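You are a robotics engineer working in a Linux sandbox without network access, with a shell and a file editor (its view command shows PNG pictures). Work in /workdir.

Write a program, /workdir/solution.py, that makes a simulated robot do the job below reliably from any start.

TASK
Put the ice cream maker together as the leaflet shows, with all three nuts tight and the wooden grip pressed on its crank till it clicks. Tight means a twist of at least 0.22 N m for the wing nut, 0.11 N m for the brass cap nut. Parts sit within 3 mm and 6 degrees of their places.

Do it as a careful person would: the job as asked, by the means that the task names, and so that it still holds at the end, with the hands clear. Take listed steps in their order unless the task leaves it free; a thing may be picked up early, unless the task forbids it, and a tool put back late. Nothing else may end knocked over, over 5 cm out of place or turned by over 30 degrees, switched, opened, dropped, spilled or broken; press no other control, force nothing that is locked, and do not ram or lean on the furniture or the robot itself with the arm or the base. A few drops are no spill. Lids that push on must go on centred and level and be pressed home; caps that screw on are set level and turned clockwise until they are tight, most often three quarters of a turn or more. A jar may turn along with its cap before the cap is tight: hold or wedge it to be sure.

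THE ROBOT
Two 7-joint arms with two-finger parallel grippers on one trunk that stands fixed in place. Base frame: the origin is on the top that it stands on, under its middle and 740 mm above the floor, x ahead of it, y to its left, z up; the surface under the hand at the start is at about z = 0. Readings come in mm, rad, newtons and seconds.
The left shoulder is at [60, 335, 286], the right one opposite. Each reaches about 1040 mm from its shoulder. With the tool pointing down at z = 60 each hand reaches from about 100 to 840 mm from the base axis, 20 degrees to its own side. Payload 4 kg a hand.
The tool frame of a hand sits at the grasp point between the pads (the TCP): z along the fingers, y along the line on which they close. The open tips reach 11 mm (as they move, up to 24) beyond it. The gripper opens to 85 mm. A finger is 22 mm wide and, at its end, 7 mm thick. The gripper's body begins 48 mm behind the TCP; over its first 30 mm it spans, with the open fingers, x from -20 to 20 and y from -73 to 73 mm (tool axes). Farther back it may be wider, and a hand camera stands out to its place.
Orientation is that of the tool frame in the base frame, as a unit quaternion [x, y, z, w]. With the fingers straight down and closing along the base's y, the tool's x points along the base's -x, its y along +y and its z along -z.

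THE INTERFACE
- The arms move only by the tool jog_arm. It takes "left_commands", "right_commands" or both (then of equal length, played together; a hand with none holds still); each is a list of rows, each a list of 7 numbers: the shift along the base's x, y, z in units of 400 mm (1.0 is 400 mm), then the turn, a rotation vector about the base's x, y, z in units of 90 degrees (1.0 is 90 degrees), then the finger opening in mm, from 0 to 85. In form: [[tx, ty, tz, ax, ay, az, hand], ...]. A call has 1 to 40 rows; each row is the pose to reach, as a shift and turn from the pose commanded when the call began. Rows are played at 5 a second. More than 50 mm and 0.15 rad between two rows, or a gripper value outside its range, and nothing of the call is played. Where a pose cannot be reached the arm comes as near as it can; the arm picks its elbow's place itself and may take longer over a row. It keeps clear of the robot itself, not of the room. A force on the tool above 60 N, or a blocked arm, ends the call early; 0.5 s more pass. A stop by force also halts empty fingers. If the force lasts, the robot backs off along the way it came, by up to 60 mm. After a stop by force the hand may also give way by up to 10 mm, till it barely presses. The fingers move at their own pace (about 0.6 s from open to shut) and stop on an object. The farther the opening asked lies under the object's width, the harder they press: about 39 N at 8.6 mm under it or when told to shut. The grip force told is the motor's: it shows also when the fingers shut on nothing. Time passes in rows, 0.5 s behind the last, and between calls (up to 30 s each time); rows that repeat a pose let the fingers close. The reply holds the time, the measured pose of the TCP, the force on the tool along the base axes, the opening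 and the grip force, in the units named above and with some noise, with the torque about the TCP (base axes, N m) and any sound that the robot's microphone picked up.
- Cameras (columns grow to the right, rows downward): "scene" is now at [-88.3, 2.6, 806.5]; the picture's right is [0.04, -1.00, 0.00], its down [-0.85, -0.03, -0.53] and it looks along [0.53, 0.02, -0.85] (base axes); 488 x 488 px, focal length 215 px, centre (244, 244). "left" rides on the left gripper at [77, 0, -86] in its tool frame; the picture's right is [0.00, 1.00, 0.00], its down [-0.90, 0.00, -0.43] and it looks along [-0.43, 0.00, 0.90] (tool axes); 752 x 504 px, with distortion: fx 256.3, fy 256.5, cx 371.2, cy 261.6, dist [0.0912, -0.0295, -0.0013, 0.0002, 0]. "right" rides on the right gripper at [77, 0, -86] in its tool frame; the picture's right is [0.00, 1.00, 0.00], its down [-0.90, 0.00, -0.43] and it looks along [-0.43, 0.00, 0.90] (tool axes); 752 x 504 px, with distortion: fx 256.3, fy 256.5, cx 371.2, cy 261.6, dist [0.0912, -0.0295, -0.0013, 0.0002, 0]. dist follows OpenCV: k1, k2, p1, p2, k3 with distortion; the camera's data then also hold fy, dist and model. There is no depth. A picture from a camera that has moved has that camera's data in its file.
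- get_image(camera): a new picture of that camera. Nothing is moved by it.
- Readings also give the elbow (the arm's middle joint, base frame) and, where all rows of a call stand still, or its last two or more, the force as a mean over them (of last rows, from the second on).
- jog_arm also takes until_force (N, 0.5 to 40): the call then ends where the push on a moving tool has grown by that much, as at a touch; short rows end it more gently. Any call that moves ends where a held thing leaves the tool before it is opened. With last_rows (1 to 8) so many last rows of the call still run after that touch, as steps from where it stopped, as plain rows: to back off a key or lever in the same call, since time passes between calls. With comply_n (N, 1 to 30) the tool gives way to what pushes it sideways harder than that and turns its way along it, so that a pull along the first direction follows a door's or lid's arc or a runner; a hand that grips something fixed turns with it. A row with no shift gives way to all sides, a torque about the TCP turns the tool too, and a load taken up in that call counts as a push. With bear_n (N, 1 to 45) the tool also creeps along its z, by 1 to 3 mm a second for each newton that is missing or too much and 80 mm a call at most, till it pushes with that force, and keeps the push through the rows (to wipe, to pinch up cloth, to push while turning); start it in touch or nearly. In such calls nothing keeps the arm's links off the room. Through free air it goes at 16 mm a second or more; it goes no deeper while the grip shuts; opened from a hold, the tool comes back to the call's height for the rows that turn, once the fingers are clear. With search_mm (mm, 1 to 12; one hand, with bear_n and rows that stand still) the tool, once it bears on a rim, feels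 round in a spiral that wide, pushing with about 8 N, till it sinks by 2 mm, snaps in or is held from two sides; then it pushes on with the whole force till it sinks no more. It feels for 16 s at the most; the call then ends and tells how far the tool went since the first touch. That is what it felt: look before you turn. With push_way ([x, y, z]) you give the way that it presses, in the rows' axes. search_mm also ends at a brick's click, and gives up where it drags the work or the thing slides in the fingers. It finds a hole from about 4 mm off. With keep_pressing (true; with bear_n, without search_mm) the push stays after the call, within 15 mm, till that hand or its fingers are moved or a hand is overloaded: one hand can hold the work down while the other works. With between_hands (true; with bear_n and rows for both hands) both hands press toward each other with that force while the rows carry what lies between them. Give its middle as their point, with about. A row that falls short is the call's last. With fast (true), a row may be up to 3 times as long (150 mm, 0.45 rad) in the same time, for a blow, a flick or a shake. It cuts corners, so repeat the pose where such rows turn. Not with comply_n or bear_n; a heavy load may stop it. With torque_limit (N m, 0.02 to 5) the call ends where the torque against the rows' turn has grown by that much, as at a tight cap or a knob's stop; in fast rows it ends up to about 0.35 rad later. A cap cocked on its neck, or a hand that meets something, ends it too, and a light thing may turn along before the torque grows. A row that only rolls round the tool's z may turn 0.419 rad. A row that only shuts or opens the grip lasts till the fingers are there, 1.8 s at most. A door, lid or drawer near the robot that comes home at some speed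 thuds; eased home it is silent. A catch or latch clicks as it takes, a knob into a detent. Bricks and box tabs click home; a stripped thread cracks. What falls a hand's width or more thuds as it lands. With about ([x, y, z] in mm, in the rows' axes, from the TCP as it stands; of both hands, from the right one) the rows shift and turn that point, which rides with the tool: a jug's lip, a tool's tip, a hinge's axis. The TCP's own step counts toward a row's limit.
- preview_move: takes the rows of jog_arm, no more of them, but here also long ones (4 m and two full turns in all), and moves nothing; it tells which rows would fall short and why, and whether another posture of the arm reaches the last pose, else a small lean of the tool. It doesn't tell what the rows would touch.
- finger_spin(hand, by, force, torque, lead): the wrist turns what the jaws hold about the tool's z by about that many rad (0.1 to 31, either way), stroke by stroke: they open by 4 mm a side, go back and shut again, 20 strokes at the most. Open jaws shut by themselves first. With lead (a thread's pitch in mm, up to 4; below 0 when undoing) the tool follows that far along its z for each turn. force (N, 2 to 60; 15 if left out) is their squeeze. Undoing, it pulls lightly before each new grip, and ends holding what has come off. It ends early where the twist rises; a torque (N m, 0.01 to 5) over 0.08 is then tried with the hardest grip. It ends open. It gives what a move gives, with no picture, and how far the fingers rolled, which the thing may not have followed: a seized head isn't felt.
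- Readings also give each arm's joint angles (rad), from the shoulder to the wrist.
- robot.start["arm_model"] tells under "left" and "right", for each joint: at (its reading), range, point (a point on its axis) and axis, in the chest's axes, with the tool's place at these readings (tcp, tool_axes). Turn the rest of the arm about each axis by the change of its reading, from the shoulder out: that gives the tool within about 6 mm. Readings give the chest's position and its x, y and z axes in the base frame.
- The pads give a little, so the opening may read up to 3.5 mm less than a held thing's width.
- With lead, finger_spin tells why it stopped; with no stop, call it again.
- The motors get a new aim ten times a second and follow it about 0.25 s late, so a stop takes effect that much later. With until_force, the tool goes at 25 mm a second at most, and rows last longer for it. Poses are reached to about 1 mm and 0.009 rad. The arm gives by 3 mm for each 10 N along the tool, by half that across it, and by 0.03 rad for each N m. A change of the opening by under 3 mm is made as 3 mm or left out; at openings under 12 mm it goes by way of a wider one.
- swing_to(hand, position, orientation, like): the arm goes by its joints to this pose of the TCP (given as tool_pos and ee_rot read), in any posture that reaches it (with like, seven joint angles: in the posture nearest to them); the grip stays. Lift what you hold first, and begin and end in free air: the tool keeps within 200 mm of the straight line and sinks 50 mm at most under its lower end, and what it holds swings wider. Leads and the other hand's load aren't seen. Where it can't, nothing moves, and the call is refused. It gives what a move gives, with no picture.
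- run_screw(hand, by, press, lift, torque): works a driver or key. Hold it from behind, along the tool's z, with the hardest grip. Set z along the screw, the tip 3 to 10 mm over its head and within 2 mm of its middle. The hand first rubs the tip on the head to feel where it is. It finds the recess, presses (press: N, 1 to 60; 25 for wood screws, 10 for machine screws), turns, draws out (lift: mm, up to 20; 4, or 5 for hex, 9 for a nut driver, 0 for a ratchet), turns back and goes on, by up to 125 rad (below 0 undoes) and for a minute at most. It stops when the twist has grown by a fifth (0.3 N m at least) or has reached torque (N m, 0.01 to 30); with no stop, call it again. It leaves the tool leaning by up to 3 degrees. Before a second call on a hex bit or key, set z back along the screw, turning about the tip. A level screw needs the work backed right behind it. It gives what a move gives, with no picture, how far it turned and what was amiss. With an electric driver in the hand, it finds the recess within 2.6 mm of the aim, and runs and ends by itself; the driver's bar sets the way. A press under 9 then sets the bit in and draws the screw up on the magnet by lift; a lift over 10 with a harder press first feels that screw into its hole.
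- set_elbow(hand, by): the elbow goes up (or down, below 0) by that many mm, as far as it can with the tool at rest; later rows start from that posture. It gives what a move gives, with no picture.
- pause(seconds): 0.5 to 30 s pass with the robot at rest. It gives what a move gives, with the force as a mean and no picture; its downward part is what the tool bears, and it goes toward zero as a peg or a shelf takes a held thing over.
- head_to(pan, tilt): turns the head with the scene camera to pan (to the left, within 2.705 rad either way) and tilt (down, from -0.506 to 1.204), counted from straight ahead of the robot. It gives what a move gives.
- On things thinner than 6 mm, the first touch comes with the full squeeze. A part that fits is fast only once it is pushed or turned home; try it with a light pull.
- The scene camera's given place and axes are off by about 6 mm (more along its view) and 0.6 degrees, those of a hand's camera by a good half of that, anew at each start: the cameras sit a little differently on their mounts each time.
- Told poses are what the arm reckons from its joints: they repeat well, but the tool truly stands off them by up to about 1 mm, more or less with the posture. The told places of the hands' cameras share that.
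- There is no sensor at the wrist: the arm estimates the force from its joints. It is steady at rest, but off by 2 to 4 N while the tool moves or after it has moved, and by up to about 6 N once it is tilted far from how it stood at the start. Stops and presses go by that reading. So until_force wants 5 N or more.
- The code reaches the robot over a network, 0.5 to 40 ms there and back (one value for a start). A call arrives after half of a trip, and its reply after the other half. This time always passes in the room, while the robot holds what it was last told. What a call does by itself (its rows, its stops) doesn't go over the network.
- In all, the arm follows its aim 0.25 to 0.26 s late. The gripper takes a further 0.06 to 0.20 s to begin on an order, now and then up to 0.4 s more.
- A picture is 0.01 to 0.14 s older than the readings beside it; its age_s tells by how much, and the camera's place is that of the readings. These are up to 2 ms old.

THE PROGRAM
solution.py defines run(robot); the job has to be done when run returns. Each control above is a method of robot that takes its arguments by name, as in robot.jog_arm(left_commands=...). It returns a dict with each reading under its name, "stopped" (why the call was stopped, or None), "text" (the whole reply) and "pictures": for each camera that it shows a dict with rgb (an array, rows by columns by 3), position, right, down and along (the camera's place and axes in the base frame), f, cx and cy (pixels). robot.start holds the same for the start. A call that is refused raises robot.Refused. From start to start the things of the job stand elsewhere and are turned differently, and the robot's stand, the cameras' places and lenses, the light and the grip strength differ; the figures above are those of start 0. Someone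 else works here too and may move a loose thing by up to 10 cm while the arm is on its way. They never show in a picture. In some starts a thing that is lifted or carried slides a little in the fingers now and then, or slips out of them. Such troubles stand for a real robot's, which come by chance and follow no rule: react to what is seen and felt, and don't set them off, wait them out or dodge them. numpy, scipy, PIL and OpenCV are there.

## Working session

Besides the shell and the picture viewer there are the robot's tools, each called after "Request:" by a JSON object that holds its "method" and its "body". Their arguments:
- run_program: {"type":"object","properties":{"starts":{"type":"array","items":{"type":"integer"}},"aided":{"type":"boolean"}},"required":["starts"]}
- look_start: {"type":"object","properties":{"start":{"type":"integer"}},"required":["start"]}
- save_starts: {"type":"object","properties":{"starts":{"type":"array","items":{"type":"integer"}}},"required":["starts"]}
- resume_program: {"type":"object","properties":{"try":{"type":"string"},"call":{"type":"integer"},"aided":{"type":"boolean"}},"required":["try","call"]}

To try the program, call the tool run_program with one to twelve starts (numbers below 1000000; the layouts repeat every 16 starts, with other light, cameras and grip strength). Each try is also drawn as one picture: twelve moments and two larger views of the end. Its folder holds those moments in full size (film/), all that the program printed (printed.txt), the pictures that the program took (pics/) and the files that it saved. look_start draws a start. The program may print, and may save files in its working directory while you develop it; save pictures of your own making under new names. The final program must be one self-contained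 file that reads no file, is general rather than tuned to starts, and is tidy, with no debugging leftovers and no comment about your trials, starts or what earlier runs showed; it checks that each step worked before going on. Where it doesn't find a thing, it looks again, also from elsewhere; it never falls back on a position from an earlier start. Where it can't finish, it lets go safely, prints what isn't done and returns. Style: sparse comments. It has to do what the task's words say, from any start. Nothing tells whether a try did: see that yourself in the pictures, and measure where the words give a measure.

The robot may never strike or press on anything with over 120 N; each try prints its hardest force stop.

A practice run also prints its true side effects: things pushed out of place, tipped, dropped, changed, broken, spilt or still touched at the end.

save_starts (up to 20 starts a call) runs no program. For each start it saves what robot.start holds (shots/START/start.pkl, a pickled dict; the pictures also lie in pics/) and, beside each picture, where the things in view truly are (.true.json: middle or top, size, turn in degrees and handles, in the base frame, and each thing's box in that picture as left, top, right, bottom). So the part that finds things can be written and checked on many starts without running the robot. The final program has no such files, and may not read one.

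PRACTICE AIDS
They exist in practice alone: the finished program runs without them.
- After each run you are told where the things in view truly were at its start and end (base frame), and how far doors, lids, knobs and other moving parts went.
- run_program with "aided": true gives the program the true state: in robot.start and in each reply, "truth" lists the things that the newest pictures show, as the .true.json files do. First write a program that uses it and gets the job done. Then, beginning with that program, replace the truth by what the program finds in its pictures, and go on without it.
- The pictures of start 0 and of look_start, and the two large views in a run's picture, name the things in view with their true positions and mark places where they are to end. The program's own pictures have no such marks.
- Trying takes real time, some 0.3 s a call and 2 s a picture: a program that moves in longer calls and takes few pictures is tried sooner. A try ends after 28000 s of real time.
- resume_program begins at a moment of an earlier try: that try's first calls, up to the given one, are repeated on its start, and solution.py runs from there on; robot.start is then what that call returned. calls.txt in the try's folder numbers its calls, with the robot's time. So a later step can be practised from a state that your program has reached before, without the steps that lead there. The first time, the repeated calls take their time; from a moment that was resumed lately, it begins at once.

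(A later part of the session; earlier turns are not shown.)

```bash
cd /workdir && wc -l src/*.py && cat src/g_hand.py
```

```text
   112 src/a_math.py
   138 src/b_shape.py
   329 src/c_view.py
   116 src/d_arm.py
   258 src/e_parts.py
   170 src/f_find.py
   320 src/g_hand.py
   246 src/h_cell.py
   256 src/i_plan.py
   214 src/j_carry.py
   240 src/k_fit.py
   224 src/l_job.py
  2623 total


# ---------------------------------------------------------------- moving a hand

STAND_OFF = 65.0


def back(T, distance):
    return shifted(T, -distance * T[:3, 2])


def up(T, height):
    return shifted(T, height * EZ)


def along_line(A, B, step, turn_step=0.14):
    """Poses from just after A up to B."""
    shift, rotvec = B[:3, 3] - A[:3, 3], rotvec_of(B @ inverse(A))
    n = int(max(norm(shift) / step, norm(rotvec) / turn_step)) + 1
    return [moved_by(A, np.r_[shift, rotvec] * k / n) for k in range(1, n + 1)]


def carried(balls, tools):
    """The balls at each of these poses, as places and radii."""
    tools = np.reshape(tools, (-1, 4, 4))
    X = balls[:, :3] @ tools[:, :3, :3].transpose(0, 2, 1) + tools[:, None, :3, 3]
    return X, np.tile(balls[:, 3], (len(tools), 1))


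class Hand:
    """One arm with its gripper and camera."""

    def __init__(self, cell, side):
        self.cell, self.side = cell, side
        start = cell.reply
        self.arm = Arm(start["arm_model"][side], start["chest position"])
        self.told_mount = inverse(self.tool) @ told_camera(start["pictures"][side])
        self.mount, self.tint = self.told_mount, USUAL_TINT
        self.opening = self.release_opening = 85.0
        self.held, self.hold, self.pinch, self.sure = None, None, None, True
        self.outward = 1 if side == "left" else -1
        self.home = self.arm.postures(tool_down([300, 470 * self.outward, 420], 0.5 * self.outward))[0][0]

    def reading(self, name):
        return np.array(self.cell.reply[f"{self.side}_{name}"], float)

    @property
    def tool(self):
        return pose(self.reading("tool_pos"), Rotation.from_quat(self.reading("ee_rot")).as_matrix())

    @property
    def q(self):
        return self.reading("joint angles")

    @property
    def roll_room(self):
        """How far the wrist can still turn clockwise."""
        return self.arm.high[6] - self.q[6] * self.arm.sign[6]

    @property
    def width(self):
        return float(self.reading("width"))

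    @property
    def part(self):
        return self.tool @ self.hold

    @property
    def other(self):
        return self.cell.hands[self.side == "left"]

    def view_of(self, picture):
        tool = told_camera(picture) @ inverse(self.told_mount)
        robot = [(STAND, np.eye(4)), self.other.as_obstacle(), (Shape(self.as_obstacle()[0].solids[:2]), np.eye(4))]
        return View(picture, tool @ self.mount, tool, self.width, robot, self.tint)

    def calibrate(self, views):
        """Finds the camera's true place and hue from views with open fingers, and corrects these."""
        self.mount = finger_mount(views)
        self.tint = table_tint(views)
        return [View(v.picture, v.tool @ self.mount, v.tool, 85, v.robot, self.tint) for v in views]

    def view_from(self, T):
        """What the camera would cover with the tool at this pose."""
        return View(self.cell.robot.start["pictures"][self.side], T @ self.mount, T, self.width)

    def look(self):
        self.rows([(0 * EZ, 0 * EZ, self.opening)])
        return self.view_of(self.cell.robot.get_image(camera=self.side)["pictures"][self.side])

    # what is in the way

    def as_obstacle(self):
        tool, points = self.tool, self.arm.links(self.q[None])[0]
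        rods = [rod(a, b, 47) for a, b in zip(np.r_[[self.arm.shoulder], points[1:3]], points[1:])]
        hand = [apply(tool, s) for s in gripper_shape(round(self.width)).solids + WRIST]
        return Shape(rods + hand), np.eye(4)

    def links_clear(self, q, obstacles, margin=40):
        points = self.arm.links(np.reshape(q, (-1, 7)))
        X = points[:, :-1] + np.linspace(0, 1, 7)[:, None, None, None] * np.diff(points, axis=1)
        return is_clear(X, np.full(X.shape[:-1], 48 + margin / 2), obstacles)

    def own_balls(self):
        balls = hand_balls(2 * round(min(self.width, 84) / 2))
        return balls if self.held is None else np.r_[balls, self.held.kind.balls_at(self.hold)]

    def swing_clear(self, start, goal, obstacles, margin):
        levers = np.array([700, 700, 500, 500, 300, 300, 150])
        q = np.linspace(start, goal, int(norm((goal - start) * levers) / 30) + 2)
        tools = self.arm.forward(q)[0]
        if self.held is not None and margin > 30 and not self.over_table(tools):
            return False
        X, radius = carried(self.own_balls(), tools)
        return self.links_clear(q, obstacles, margin) and is_clear(X, radius + margin, obstacles)

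    def over_table(self, tools):
        """Whether the held part keeps away from the table's edge at these poses, or at least gets no nearer."""
        middles = (np.r_[[self.tool], tools] @ self.hold)[:, :3] @ np.r_[self.held.kind.shape.middle, 1]
        depths = depth_within(self.cell.table, middles)
        return depths.min() > min(depths[0] - 10, 60)

    def line_clear(self, A, B, obstacles, margin=0.0):
        """The margin is taken up over the first stretch of the way."""
        way = along_line(A, B, 10)
        X, radius = carried(self.own_balls(), way)
        return is_clear(X, radius + np.minimum(np.arange(len(way)) * 2.5, margin)[:, None], obstacles)

    def exits(self, q, obstacles, margin, line_margin):
        """Postures in free air to which a straight move leads from q, the nearest first."""
        tool = self.arm.tool_at(q)
        for height in (0, 50, 110, 170, 220, 270):
            for aside in (0 * EZ, *ring(0.4 * height, 0, 8), *ring(height, 0, 8)) if height else (0 * EZ,):
                end = self.arm.towards(q, shifted(tool, height * EZ + aside), 60.0) if height else q
                if self.swing_clear(end, end, obstacles, margin):
                    if self.line_clear(tool, self.arm.tool_at(end), obstacles, line_margin):
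                        yield end
                        break

    def route(self, start, goal):
        """The lowest postures to swing through, from one straight out of the start to one straight before the goal."""
        def heights(pair):
            return sorted((round(self.arm.tool_at(q)[2, 3]) for q in pair), reverse=True)

        obstacles = [*self.cell.obstacles(), self.other.as_obstacle()]
        for margin, line_margin in ((40, 10), (30, 10), (20, 0), (20, -5), (10, -5)):
            first, last = (list(self.exits(q, obstacles, margin, line_margin)) for q in (start, goal))
            for pair in sorted(itertools.product(first, last), key=heights):
                if self.swing_clear(*pair, obstacles, margin):
                    return pair
            for via in self.detours(first[-1], last[-1]) if first and last else ():
                if self.swing_clear(via, via, obstacles, margin):
                    halves = [next((q for q in found if self.swing_clear(q, via, obstacles, margin)), None)
                              for found in (first, last)]
                    if all(q is not None for q in halves):
                        return halves[0], via, halves[1]
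        raise Trouble(f"no free way for the {self.side} arm")

    def detours(self, start, goal):
        """Postures to pass through: the parked one, then ones ever farther from the direct way."""
        chance = np.random.default_rng(0)
        q = start + (goal - start) * chance.random((400, 7)) + chance.normal(0, 0.4, (400, 7))
        q = q[(self.arm.room(q).min(1) > 0.1) & (q[:, 3] > 0.3) & (self.arm.links(q)[:, 1:, 2].min(1) > 300)]
        return [self.home, *q[np.argsort(norm(q - start) + norm(q - goal))[:80]]]

    def posture_for(self, T, obstacles, onward=(), margin=40):
        """A posture at the pose from which each run of poses in onward can be followed.

        Gives the postures at the pose and at the ends of the runs, or None.
        """
        options, cost = self.arm.postures(T)
        cost = cost + 0.1 * norm((options - self.q)[:, :6])
        for q in options[np.argsort(cost)[:5]]:
            found = [q]
            for run in onward:
                found.append(q)
                for U in run:
                    found[-1] = None if found[-1] is None else self.arm.follow(found[-1], U)
                if found[-1] is None:
                    break
            else:
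                if self.links_clear(found, obstacles, margin):
                    return found
        return None

    def glides(self, q, corners, obstacles):
        """Whether the arm gets from q through these poses in straight moves, well within its joints' ranges."""
        passed = [q]
        for corner in corners:
            for T in along_line(self.arm.tool_at(passed[-1]), corner, 40, 0.2):
                passed.append(self.arm.follow(passed[-1], T))
                if passed[-1] is None or abs(passed[-1][5]) < 0.3 or self.arm.room(passed[-1]).min() < 0.15:
                    return False
        return self.links_clear(passed, obstacles)

    # calls to the robot

    def note(self, reply):
        self.cell.reply = reply
        self.cell.sounds += str(reply.get("heard", ""))
        return reply["stopped"]

    def rows(self, steps, **options):
        """Plays steps of (shift, rotation vector, opening), counted from where the tool is."""
        rows = [[*map(float, np.r_[shift / 400, rotvec / (np.pi / 2), opening])] for shift, rotvec, opening in steps]
        self.opening = rows[-1][6]
        return self.note(self.cell.robot.jog_arm(**{f"{self.side}_commands": rows}, **options))

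    def line(self, T, step=40.0, rest=1, **options):
        """Goes straight to the pose; gives the reason if the robot stopped early."""
        return self.trace(along_line(self.tool, T, max(step, gap(self.tool, T)[0] / 36)), rest, **options)

    def trace(self, poses, rest=1, **options):
        A = self.tool
        steps = [(U[:3, 3] - A[:3, 3], rotvec_of(U @ inverse(A)), self.opening) for U in poses]
        return self.rows(steps + steps[-1:] * rest, **options)

    def move(self, T, step=40.0, within=3.0):
        """Goes straight to the pose and makes sure that it got there."""
        for _ in range(3):
            stopped = self.line(T, step)
            far, angle = gap(self.tool, T)
            if stopped or far + 100 * angle < within:
                break
        if stopped or far + 100 * angle > 5 + 2 * within:
            raise Trouble(f"the {self.side} hand did not get there ({stopped or 'out of reach'})")

    def ease(self, T, step=5.0):
        """Goes straight to a pose close to other things, and stops at a touch."""
        if self.line(T, step, until_force=10):
            raise Trouble(f"the {self.side} hand met something")

    def jaws(self, opening):
        if self.held is not None and opening > 0:
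            raise Trouble(f"the {self.side} hand still holds the {self.held.kind.name}")
        if opening != self.opening:
            self.rows([(0 * EZ, 0 * EZ, np.clip(opening, 0, 85))] * 3)

    def withdraw(self, opening):
        self.jaws(opening)
        self.line(back(self.tool, STAND_OFF), step=15)

    def roll(self, angle):
        """Turns clockwise about the tool's own axis."""
        count = int(abs(angle) / 0.35) + 1
        shares = np.r_[1:count + 1, count] / count
        self.rows([(0 * EZ, share * angle * self.tool[:3, 2], self.opening) for share in shares])

    def press(self, force):
        return self.rows([(0 * EZ, 0 * EZ, self.opening)] * 8, bear_n=force, push_way=[0, 0, -1])

    def spin(self, **options):
        """Screws clockwise; gives how far the fingers rolled and whether the twist stopped them."""
        stopped = self.note(self.cell.robot.finger_spin(hand=self.side, **options))
        self.opening = self.width
        if stopped and "twist" not in stopped and "too hard" not in stopped:
            raise Trouble(f"the {self.side} hand could not turn on ({stopped})")
        return abs(self.cell.reply["fingers rolled"]), bool(stopped)

    def swing(self, q, splits=4):
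        """Goes by the joints, in legs short enough to keep close to a straight line."""
        tools = self.arm.forward(np.linspace(self.q, q, 9))[0]
        places = tools[:, :3, 3]
        straight = (norm(places - np.linspace(places[0], places[-1], 9)).max() < 130
                    and places[:, 2].min() > places[[0, -1], 2].min() - 25)
        if straight:
            try:
                stopped = self.note(self.cell.robot.swing_to(
                    hand=self.side, position=places[-1].tolist(), like=q.tolist(),
                    orientation=Rotation.from_matrix(tools[-1, :3, :3]).as_quat().tolist()))
            except self.cell.robot.Refused:
                stopped = "nothing moved"
            if not stopped:
                return
            if "nothing moved" not in stopped:
                raise Trouble(f"the {self.side} arm did not get there ({stopped})")
        if splits == 0:
            return self.move(tools[-1], within=12)
        self.swing((self.q + q) / 2, splits - 1)
        self.swing(q, splits - 1)

    def travel(self, q):
        """Goes to the posture: a short way in a straight line, else out into free air, by the joints, and in."""
        obstacles, goal = [*self.cell.obstacles(), self.other.as_obstacle()], self.arm.tool_at(q)
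        if norm(q - self.q) < 0.6 and self.line_clear(self.tool, goal, obstacles, 10):
            return self.move(goal, within=6)
        path = self.route(self.q, q)
        if norm(path[0] - self.q) > 0.01:
            self.move(self.arm.tool_at(path[0]), within=12)
        for posture in path[1:]:
            self.swing(posture)
        if norm(path[-1] - q) > 0.01:
            self.move(goal, within=6)

    def reach(self, T):
        """Travels to the pose if a posture reaches it."""
        obstacles = [*self.cell.obstacles(), self.other.as_obstacle()]
        found = self.posture_for(T, obstacles)
        if found is None or not is_clear(*carried(self.own_balls(), T), obstacles):
            return False
        self.travel(found[0])
        return True

    def park(self):
        if np.abs(self.q - self.home).max() > 0.2:
            self.travel(self.home)


def is_clear(X, radius, obstacles, margin=0.0):
    """Whether the balls keep off the table and off the obstacles, each a shape with its pose."""
    X, radius = X.reshape(-1, 3), radius.ravel()
    if len(X) == 0 or np.any(X[:, 2] < radius):
        return len(X) == 0
    low, high = X.min(0) - radius.max() - margin, X.max(0) + radius.max() + margin
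    for shape, T in obstacles:
        corners = apply(T, shape.points)
        if np.all((corners.min(0) < high) & (corners.max(0) > low)):
            if shape.meets(apply(inverse(T), X), radius + margin):
                return False
    return True
```

```bash
cd /workdir && cat src/d_arm.py && grep -l "leant on" runs/0[567]*_start*/log.txt
```

```text
# ---------------------------------------------------------------- arms

def spin(axis, angles):
    return turn(np.multiply.outer(angles, axis))


def zyz(R):
    return (np.arctan2(R[:, 1, 2], R[:, 0, 2]), np.arccos(np.clip(R[:, 2, 2], -1, 1)),
            np.arctan2(R[:, 2, 1], -R[:, 2, 0]))


class Arm:
    """Kinematics of one arm, for choosing postures."""

    def __init__(self, model, chest):
        self.at = np.array(model["at"])
        self.point = np.array(model["point"]) + chest
        self.axis = unit(model["axis"])
        self.low, self.high = np.array(model["range"]).T
        self.tool = pose(np.array(model["tcp"]) + chest, np.array(model["tool_axes"]).T)
        tools, joints, ways = self.forward(np.zeros((1, 7)))
        self.rest = tools[0, :3, :3]
        self.sign = np.sign(ways[0].sum(1))
        self.shoulder = np.r_[joints[0, 0, :2], joints[0, 1, 2]]
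        self.upper, self.fore, self.hand = np.diff(np.r_[joints[0, [1, 3, 5], 2], tools[0, 2, 3]])

    def forward(self, q):
        """Tool poses, joint places and joint axes for rows of joint angles."""
        R, t = np.tile(np.eye(3), (len(q), 1, 1)), np.zeros((len(q), 3))
        joints, ways = [], []
        for i in range(7):
            joints.append(R @ self.point[i] + t)
            ways.append(R @ self.axis[i])
            R = R @ spin(self.axis[i], q[:, i] - self.at[i])
            t = joints[-1] - R @ self.point[i]
        T = np.tile(np.eye(4), (len(q), 1, 1))
        T[:, :3, :3], T[:, :3, 3] = R @ self.tool[:3, :3], R @ self.tool[:3, 3] + t
        return T, np.stack(joints, 1), np.stack(ways, 1)

    def tool_at(self, q):
        return self.forward(q[None])[0][0]

    def room(self, q):
        return np.minimum(q - self.low, self.high - q)

    def cost(self, q):
        """How near rows of joint angles are to limits and to stretched joints."""
        return (8 * np.sum(np.maximum(0.45 - self.room(q), 0) ** 2, 1) + 0.06 * np.sum(q[:, [0, 2, 4]] ** 2, 1)
                + 6 * np.maximum(0.7 - q[:, 3], 0) ** 2 + 4 * np.maximum(0.35 - np.abs(q[:, 5]), 0))

    def postures(self, T, swivels=np.arange(-75, 76, 15) * DEG):
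        """Joint angles that reach the pose with the elbow up, each with a cost."""
        swivel, shoulder_flip, wrist_flip = grid(swivels, [0, 1], [0, 1]).T
        wrist = np.tile(T[:3, 3] - self.hand * T[:3, 2] - self.shoulder, (len(swivel), 1))
        if not 215 < norm(wrist[0]) < self.upper + self.fore + 5:
            return np.zeros((0, 7)), np.zeros(0)
        for _ in range(3):
            d = np.minimum(norm(wrist), self.upper + self.fore - 0.5)[:, None]
            n = unit(wrist)
            up = unit(EZ - n * n[:, 2:])
            ahead = (d * d + self.upper ** 2 - self.fore ** 2) / (2 * d)
            out = np.cos(swivel)[:, None] * up + np.sin(swivel)[:, None] * np.cross(n, up)
            elbow = ahead * n + np.sqrt(np.maximum(self.upper ** 2 - ahead ** 2, 1)) * out
            e1, e2 = unit(elbow), unit(d * n - elbow)
            R = axes(e1, e2)
            bend = np.arccos(np.clip(np.sum(e1 * e2, 1), -1, 1))
            rest = (R @ spin(EY, bend)).transpose(0, 2, 1) @ T[:3, :3] @ self.rest.T
            q = np.stack([*zyz(R), bend, *zyz(rest)], 1)
            for first, flip in ((0, shoulder_flip), (4, wrist_flip)):
                q[:, [first, first + 2]] += np.pi * flip[:, None]
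                q[:, first + 1] *= 1 - 2 * flip
            q = wrap(q * self.sign)
            error = self.forward(q)[0][:, :3, 3] - T[:3, 3]
            wrist = wrist - error
        good = (norm(error) < 4) & (self.room(q).min(1) > 0.04) & (q[:, 3] > 0.25)
        cost = self.cost(q) + 0.8 * swivel ** 2 + 0.3 * wrist_flip
        order = np.flatnonzero(good)[np.argsort(cost[good])]
        return q[order], cost[order]

    def strain(self, places, pointing):
        """A quick estimate of the postures' cost for many places and directions of the tool."""
        wrist = places - self.hand * pointing - self.shoulder
        d = norm(wrist)[..., None]
        ahead = (d * d + self.upper ** 2 - self.fore ** 2) / (2 * d)
        n = wrist / d
        elbow = ahead * n + np.sqrt(np.maximum(self.upper ** 2 - ahead ** 2, 1)) * unit(EZ - n * n[..., 2:])
        bend = np.arccos(np.clip(np.sum(unit(wrist - elbow) * pointing, -1), -1, 1))
        d = d[..., 0]
        cost = ((d - 520) / 210) ** 4 + 12 * np.maximum(bend - 1.6, 0) ** 2 + 4 * np.maximum(0.35 - bend, 0)
        return np.where((d > 235) & (d < self.upper + self.fore - 6) & (bend < 2.45), cost, np.inf)

    def towards(self, q, T, stiff=300.0):
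        """Moves the joints from q as near to the pose as they get; stiff weighs the angles."""
        far, angle = gap(T, self.tool_at(q))
        weight = np.repeat([1, stiff], 3)
        for k in [*range(int(far / 30 + angle / 0.2) + 1, 0, -1), 1, 1, 1]:
            tools, joints, ways = self.forward(q[None])
            miss = np.r_[T[:3, 3] - tools[0, :3, 3], rotvec_of(T @ inverse(tools[0]))] * weight
            J = np.c_[np.cross(ways[0], tools[0, :3, 3] - joints[0]), ways[0]].T * weight[:, None]
            free = np.clip(self.room(q) / 0.3, 0.15, 1)
            step = free * (J.T @ np.linalg.solve(J * free @ J.T + 100 * np.eye(6), miss / k))
            q = np.clip(q + step / max(1, np.abs(step).max() / 0.3), self.low + 0.05, self.high - 0.05)
            q[3] = max(q[3], 0.25)
        return q

    def follow(self, q, T):
        """The posture that a straight move from q to the pose ends in, or None."""
        q = self.towards(q, T)
        far, angle = gap(T, self.tool_at(q))
        return q if far < 1 and angle < 0.01 else None

    def links(self, q):
        """The middle of the upper arm, the elbow, the wrist and the flange, for rows of angles."""
        tools, joints, _ = self.forward(q)
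        return np.concatenate([joints[:, [2, 3, 5]], (tools[:, :3, 3] - 190 * tools[:, :3, 2])[:, None]], 1)
runs/065_start269/log.txt
runs/066_start276/log.txt
runs/071_start1005/log.txt
runs/071_start276/log.txt
```

```bash
cd /workdir && grep -h "leant on" runs/0[567]*_start*/log.txt | cut -c1-330 | head -30; grep -l "leant on" runs/*/log.txt runs/*/printed.txt runs/*/calls.txt 2>/dev/null; cat src/h_cell.py
```

```text
229  522s      jog_arm r {'until_force': 6} [233.2, 160.5, 30.2] F [1.0, 1.5, -1.5] Mz 0.47 w 38.9   {'the right upper arm leant on something, up to 5 N': ''}
231  525s      jog_arm r {} [287.6, 146.0, 63.0] F [0.0, 1.2, -0.5] Mz 0.26 w 58.3   {'the right upper arm leant on something, up to 5 N': ''}
357  840s      jog_arm r {} [420.1, 134.6, 74.1] F [1.1, 0.1, -1.0] Mz 0.25 w 38.9   {'the right upper arm leant on something, up to 14 N': ''}
358  841s      jog_arm r {} [420.2, 134.5, 74.1] F [1.2, -0.1, -1.0] Mz 0.24 w 38.9   {'the right upper arm leant on something, up to 14 N': ''}
360  842s      jog_arm r {} [418.4, 134.4, 68.9] F [1.4, 0.2, -0.8] Mz 0.26 w 38.9   {'the right upper arm leant on something, up to 17 N': ''}
361  844s      jog_arm r {'until_force': 8} [419.8, 134.9, 34.9] F [1.4, -0.7, -0.9] Mz 0.22 w 38.9   {'the right upper arm leant on something, up to 53 N': '', 'hardest press of base, trunk or arm so far': '53 N'}
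362  847s      jog_arm r {'until_force': 6} [420.5, 134.0, 23.4] F [1.3, -0.5, -1.4] Mz 0.45 w 38.9   {'the right upper arm leant on something, up to 66 N': '', 'hardest press of base, trunk or arm so far': '66 N'}
363  849s      jog_arm r {} [420.4, 133.9, 23.7] F [1.5, -0.4, -1.3] Mz 0.44 w 58.3   {'the right upper arm leant on something, up to 66 N': '', 'hardest press of base, trunk or arm so far': '66 N'}
364  850s      jog_arm r {} [445.9, 85.5, 53.5] F [1.1, -0.1, -1.5] Mz 0.08 w 58.3   {'the right upper arm leant on something, up to 65 N': '', 'hardest press of base, trunk or arm so far': '66 N'}
365  852s      jog_arm r {} [445.9, 85.2, 102.5] F [1.9, 0.2, -1.5] Mz 0.25 w 58.3   {'the right upper arm leant on something, up to 38 N': '', 'hardest press of base, trunk or arm so far': '66 N'}
238  500s      jog_arm r {'until_force': 6} [233.2, 160.7, 30.9] F [-0.2, 1.8, -1.2] Mz 0.23 w 38.8   {'the right upper arm leant on something, up to 8 N': ''}
239  501s      jog_arm r {} [233.3, 160.7, 30.4] F [-0.2, 1.6, -0.8] Mz 0.2 w 58.8   {'the right upper arm leant on something, up to 9 N': ''}
240  503s      jog_arm r {} [287.6, 146.3, 62.7] F [-0.7, 1.0, -2.2] Mz 0.0 w 58.8   {'the right upper arm leant on something, up to 10 N': ''}
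368  871s      jog_arm r {} [419.8, 134.0, 74.5] F [1.0, -0.3, -1.2] Mz 0.06 w 38.9   {'the right upper arm leant on something, up to 16 N': ''}
369  871s      jog_arm r {} [419.8, 133.9, 74.4] F [1.1, -0.3, -1.3] Mz 0.07 w 38.9   {'the right upper arm leant on something, up to 16 N': ''}
371  873s      jog_arm r {} [419.4, 134.6, 67.7] F [0.7, -0.3, -1.7] Mz 0.13 w 38.9   {'the right upper arm leant on something, up to 20 N': ''}
372  875s      jog_arm r {'until_force': 8} [418.8, 135.1, 34.8] F [1.4, -1.0, -1.4] Mz 0.23 w 38.9   {'the right upper arm leant on something, up to 54 N': '', 'hardest press of base, trunk or arm so far': '54 N'}
373  878s      jog_arm r {'until_force': 6} [425.2, 134.0, 41.5] F [1.1, -1.2, -1.5] Mz 0.09 w 38.9  row 11 (right hand): the arm was blocked (upper arm on something outside); the commanded pose is now the measu {'the right upper arm leant on something, up to 71 N': '', 'hardest press of base, trunk or arm so far': '71 N'}
374  880s      jog_arm r {} [427.1, 134.0, 43.7] F [1.8, 0.9, -1.6] Mz 0.27 w 58.3   {'the right upper arm leant on something, up to 47 N': '', 'hardest press of base, trunk or arm so far': '71 N'}
375  881s      jog_arm r {} [453.0, 85.1, 75.0] F [0.6, 1.1, -1.1] Mz 0.15 w 58.3   {'the right upper arm leant on something, up to 43 N': '', 'hardest press of base, trunk or arm so far': '71 N'}
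376  883s      jog_arm r {} [451.8, 84.8, 184.0] F [0.6, -0.5, -1.9] Mz -0.01 w 58.3   {'the right upper arm leant on something, up to 15 N': '', 'hardest press of base, trunk or arm so far': '71 N'}
runs/065_start269/log.txt
runs/066_start276/log.txt
runs/071_start1005/log.txt
runs/071_start276/log.txt


# ---------------------------------------------------------------- keeping track of things

SURVEY = {"right": [(400, -200, 0.3, -10), (610, -220, 0.6, -3)],
          "left": [(560, 80, 0.7, -10), (330, 150, 0.7, -10), (220, 120, 3.0, -10)]}
UNSEEN = Shape([box(-200, 1100, -900, 900, 0, 270)])
SEEN, PLAIN = 0.5, 0.72


class Thing:
    """T is its pose while it lies about or sits in the machine, and None while it is held or lost."""

    def __init__(self, kind):
        self.kind, self.T, self.built_in = kind, None, False
        self.failed_grasps, self.false_places = [], []

    @property
    def middle(self):
        return apply(self.T, self.kind.shape.middle)


class Cell:
    """The robot and what it knows of the table."""

    def __init__(self, robot):
        self.robot, self.reply, self.sounds = robot, robot.start, ""
        self.hands = [Hand(self, side) for side in HANDS]
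        self.table, self.calibrated = None, False
        self.survey_turns = itertools.cycle((0, 1.3, -0.6, 0.6, -1.3))
        self.things = [Thing(kind) for kind in (
            pail_kind, leaflet_kind, can_kind, lid_kind, frame_kind, *board_kinds, crank_kind, dasher_kind,
            cap_kind, grip_kind, wing_kind, wing_kind)]
        (self.pail, self.leaflet, self.can, self.lid, self.frame, *self.boards, self.crank, self.dasher,
         self.cap, self.grip) = self.things[:-2]
        self.wing_nuts = self.things[-2:]

    def about(self, *without):
        return [t for t in self.things if t.T is not None and t not in without]

    def obstacles(self, *without):
        found = [(t.kind.bulk, t.T) for t in self.about(*without)] + [(STAND, np.eye(4)), (KEEP_OUT, np.eye(4))]
        return found + [(UNSEEN, np.eye(4))] * (self.pail.T is None or self.leaflet.T is None)

    def occluders(self, *without):
        found = [(t.kind.bulk, t.T) for t in self.about(*without, *self.boards)]
        return found + [(h.held.kind.shape, h.part) for h in self.hands if h.held not in (None, *without)]

    def shift(self, thing, T):
        """Notes a new pose; what is built in goes along with the pail."""
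        if thing.T is not None:
            T = thing.kind.twin(T, thing.T)
            for part in self.about() if thing is self.pail else ():
                if part.built_in:
                    part.T = T @ inverse(thing.T) @ part.T
        thing.T = T

    def seek(self, thing, views, around=None):
        """Searches the views for the thing, all over the table or near a place."""
        kind = thing.kind
        step = 8 if kind.radius > 150 else 4 if around is None or kind.radius > 45 else 2.5
        low, high = (-60, -800), (980, 620)
        if around is not None:
            low, high = around[:2] - 130 - kind.radius, around[:2] + 130 + kind.radius
        inside = [t for t in self.things if t.built_in and thing is self.pail]
        known = [(Shape(t.kind.shape.solids[1:]) if t in self.boards and thing not in self.boards else t.kind.shape, t.T)
                 for t in self.about(thing, *inside)]
        others = self.occluders(thing, *inside)
        scan = Scan(views, low, high, step, known, self.table)
        for place in thing.false_places if around is None else ():
            scan.allowed &= (norm((scan.places - place)[:, :2]) > 35).reshape(scan.size)
        score, T = search(kind, scan, others, wide=around is None)
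        if thing.T is not None:
            same = fitted(kind, thing.T, best_views(kind, thing.T, views, others), others, glare=0.4)
            score, T = same if same[0] + 0.15 * (around is None) > score else (score, T)
        if score < 0.45 and (score < 0.3 or support(kind.shape, T, views, others) < 0.65):
            return 0.0
        self.shift(thing, T)
        return score

    def seek_boards(self, views):
        """The boards differ only in their rests: the better match of the two is taken first."""
        found = []
        for board in self.boards:
            found.append((self.seek(board, views), board.T))
            board.T = None
        first = int(found[1][0] > found[0][0])
        self.boards[first].T = found[first][1]
        self.seek(self.boards[1 - first], views)

    def overview(self, turn_by):
        """Pictures of the whole table from both hands and from the head."""
        views = []
        for hand in self.hands[::-1]:
            hand.other.park()
            hand.jaws(85)
            own = []
            for x, y, yaw, lean in SURVEY[hand.side]:
                if any(hand.reach(tool_down([x, y, z], yaw + turn_by, lean * DEG)) for z in (335, 365)):
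                    own.append(hand.look())
            hand.park()
            own.append(hand.look())
            views += own if self.calibrated else hand.calibrate(own)
        self.calibrated = True
        self.reply = self.robot.head_to(pan=0.0, tilt=1.05)
        picture = self.robot.get_image(camera="scene")["pictures"]["scene"]
        robot = [(STAND, np.eye(4))] + [hand.as_obstacle() for hand in self.hands]
        scene = View(picture, told_camera(picture), robot=robot)
        scene.tint = table_tint([scene])
        return views, scene

    def survey(self, wanted):
        """Finds all that lies about, and looks again from elsewhere while a wanted thing is missing."""
        for turn_by in itertools.islice(self.survey_turns, 3):
            views, scene = self.overview(turn_by)
            if self.table is None:
                self.table = find_table([*views, scene])
            for thing in self.things:
                if thing.T is not None and not thing.built_in and not self.follow(thing, views):
                    self.seek(thing, views)
                elif thing in self.boards and all(board.T is None for board in self.boards):
                    self.seek_boards([*views, scene])
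                elif thing.T is None:
                    self.seek(thing, [*views, scene] if thing.kind.radius > 150 else views)
            missing = [t for t in wanted if t.T is None]
            if not missing:
                return views
            missing[0].false_places.clear()
        raise Lost(f"the {missing[0].kind.name} is not to be found")

    def follow(self, thing, views):
        """Corrects the thing's pose if the views show it about where it was."""
        kind = thing.kind
        others = self.occluders(thing)
        views = best_views(kind, thing.T, views, others)
        if not views:
            return False
        T = slide(kind.shape, thing.T, views, spread(8, 1.5), others)[1]
        score, T = max((fitted(kind, start, views, others) for start in (thing.T, T)), key=lambda fit: fit[0])
        if score > SEEN:
            self.shift(thing, T)
            return True
        return False

    def floors(self, X, inset=0.0):
        """The height of the table, board or rest under each point."""
        heights = np.zeros(len(X))
        for board in set(self.about()) & set(self.boards):
            local = apply(inverse(board.T), X)[:, :2]
            for low, high in board.kind.shape.bounds[1:]:
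                over = np.all((local > low[:2] + inset) & (local < high[:2] - inset), 1)
                heights = np.maximum(heights, over * high[2])
        return heights

    def settle(self, thing, views):
        """Refits the thing as it would rest on what is under it."""
        kind, T, others = thing.kind, thing.T, self.occluders(thing)
        rests = [(T[:3, :3] @ kind.likes(rest, T[2, :3]), 0.025 * rank)
                 for rank, some in enumerate(kind.rests) for rest in some]
        starts = [(turned(T, unit(np.cross(rest, EZ)) * between(rest, EZ), thing.middle), handicap)
                  for rest, handicap in rests if between(rest, EZ) < 600 * DEG / kind.radius]
        sight = thing.middle - views[-1].eye
        fits = [(0.0, T)]
        for (start, handicap), floor in itertools.product(
                [*starts, (T, 0.03 if kind.radius > 18 else 0.1)], np.unique(self.floors(apply(T, kind.skin)))):
            drop = floor - kind.lowest(start)
            if abs(drop) < 9:
                fit = pinpoint(kind, shifted(start, sight * drop / sight[2]), views, others)
                fit = up(fit, floor - kind.lowest(fit))
                X = apply(fit, kind.skin)
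                sunk = np.max(self.floors(X, 4) - X[:, 2]) > 2.5
                fits.append((likeness(kind, fit, views, others) - handicap - 0.15 * sunk, fit))
        self.shift(thing, max(fits, key=lambda fit: fit[0])[1])

    def notice(self, view, *without):
        """Catches up with loose things that are in plain view and no longer where they were."""
        for thing in self.about(*without, self.leaflet, *self.boards):
            if thing.built_in or norm(thing.middle - view.eye) > 400:
                continue
            others = self.occluders(thing)
            plain = view.shows(apply(thing.T, thing.kind.skin[::4]), others).mean() > 0.75
            if plain and likeness(thing.kind, thing.T, [view], others) < 0.2 and not self.follow(thing, [view]):
                self.seek(thing, [view], thing.middle)

    def viewpoints(self, thing):
        """Poses from which a hand camera sees the thing, with their hands, the best first."""
        X = apply(thing.T, thing.kind.skin[::len(thing.kind.skin) // 30])
        distance = 140 + 1.3 * thing.kind.radius
        options = []
        empty = [hand for hand in self.hands if hand.held is None]
        for hand, yaw, lean, far in itertools.product(empty, np.arange(12) * 30 * DEG, (-10, 10, 30), (1, 1.5)):
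            T = tool_down(0, yaw, lean * DEG)
            camera = T @ hand.mount
            T = shifted(T, thing.middle - apply(camera, far * distance * unit([0, -0.18, 1])))
            cost = hand.arm.postures(T, np.array([-0.5, 0, 0.5]))[1]
            if len(cost):
                eye = apply(T, hand.mount[:3, 3])
                hidden = np.any([shape.hides(apply(inverse(U), X), apply(inverse(U), eye))
                                 for shape, U in [(STAND, np.eye(4)), *self.occluders(thing)]], 0).mean()
                options.append((cost[0] + 6 * hidden + 2 * far + gap(T, hand.tool)[0] / 600, hand, T))
        return [option[1:] for option in sorted(options, key=lambda option: option[0])]

    def look_at(self, thing, views=()):
        """A close view of the thing from a direction that the given views do not have."""
        for hand, T in self.viewpoints(thing):
            sight = thing.middle - apply(T, hand.mount[:3, 3])
            if all(between(sight, thing.middle - v.eye) > 25 * DEG for v in views):
                if is_clear(*carried(hand_balls(84) + [0, 0, 0, 12], T), self.obstacles()):
                    hand.other.park()
                    if hand.reach(T):
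                        hand.jaws(85)
                        return hand.look()
        if len(views) > 1:
            return self.look_at(thing, views[1:])
        raise Trouble(f"no place from which to see the {thing.kind.name}")

    def study(self, thing, views):
        """Takes the thing's pose from the newest close views; gives those that still hold."""
        kind, newest = thing.kind, views[-1:]
        self.notice(newest[0], thing)
        for some in (views[-3:], newest):
            if (self.follow(thing, some) if kind.radius > 45 else self.seek(thing, some, thing.middle)):
                self.settle(thing, some)
                if support(kind.shape, thing.T, newest, self.occluders(thing)) > SEEN:
                    return some
        if not self.seek(thing, newest, thing.middle):
            return []
        self.settle(thing, newest)
        return newest

    def examine(self, thing):
        """Looks closely from two sides; gives the views."""
        views, taken = [], []
        for _ in range(6):
            if thing.T is None:
                self.survey([thing])
            taken.append(self.look_at(thing, taken[-3:]))
            views = self.study(thing, views + taken[-1:])
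            if len(views) > 1:
                return views
            if not views and thing is not self.pail:
                thing.false_places.append(thing.middle)
                thing.T = None
            elif not views:
                self.survey([thing])
        raise Lost(f"the {thing.kind.name} is not to be made out")
```

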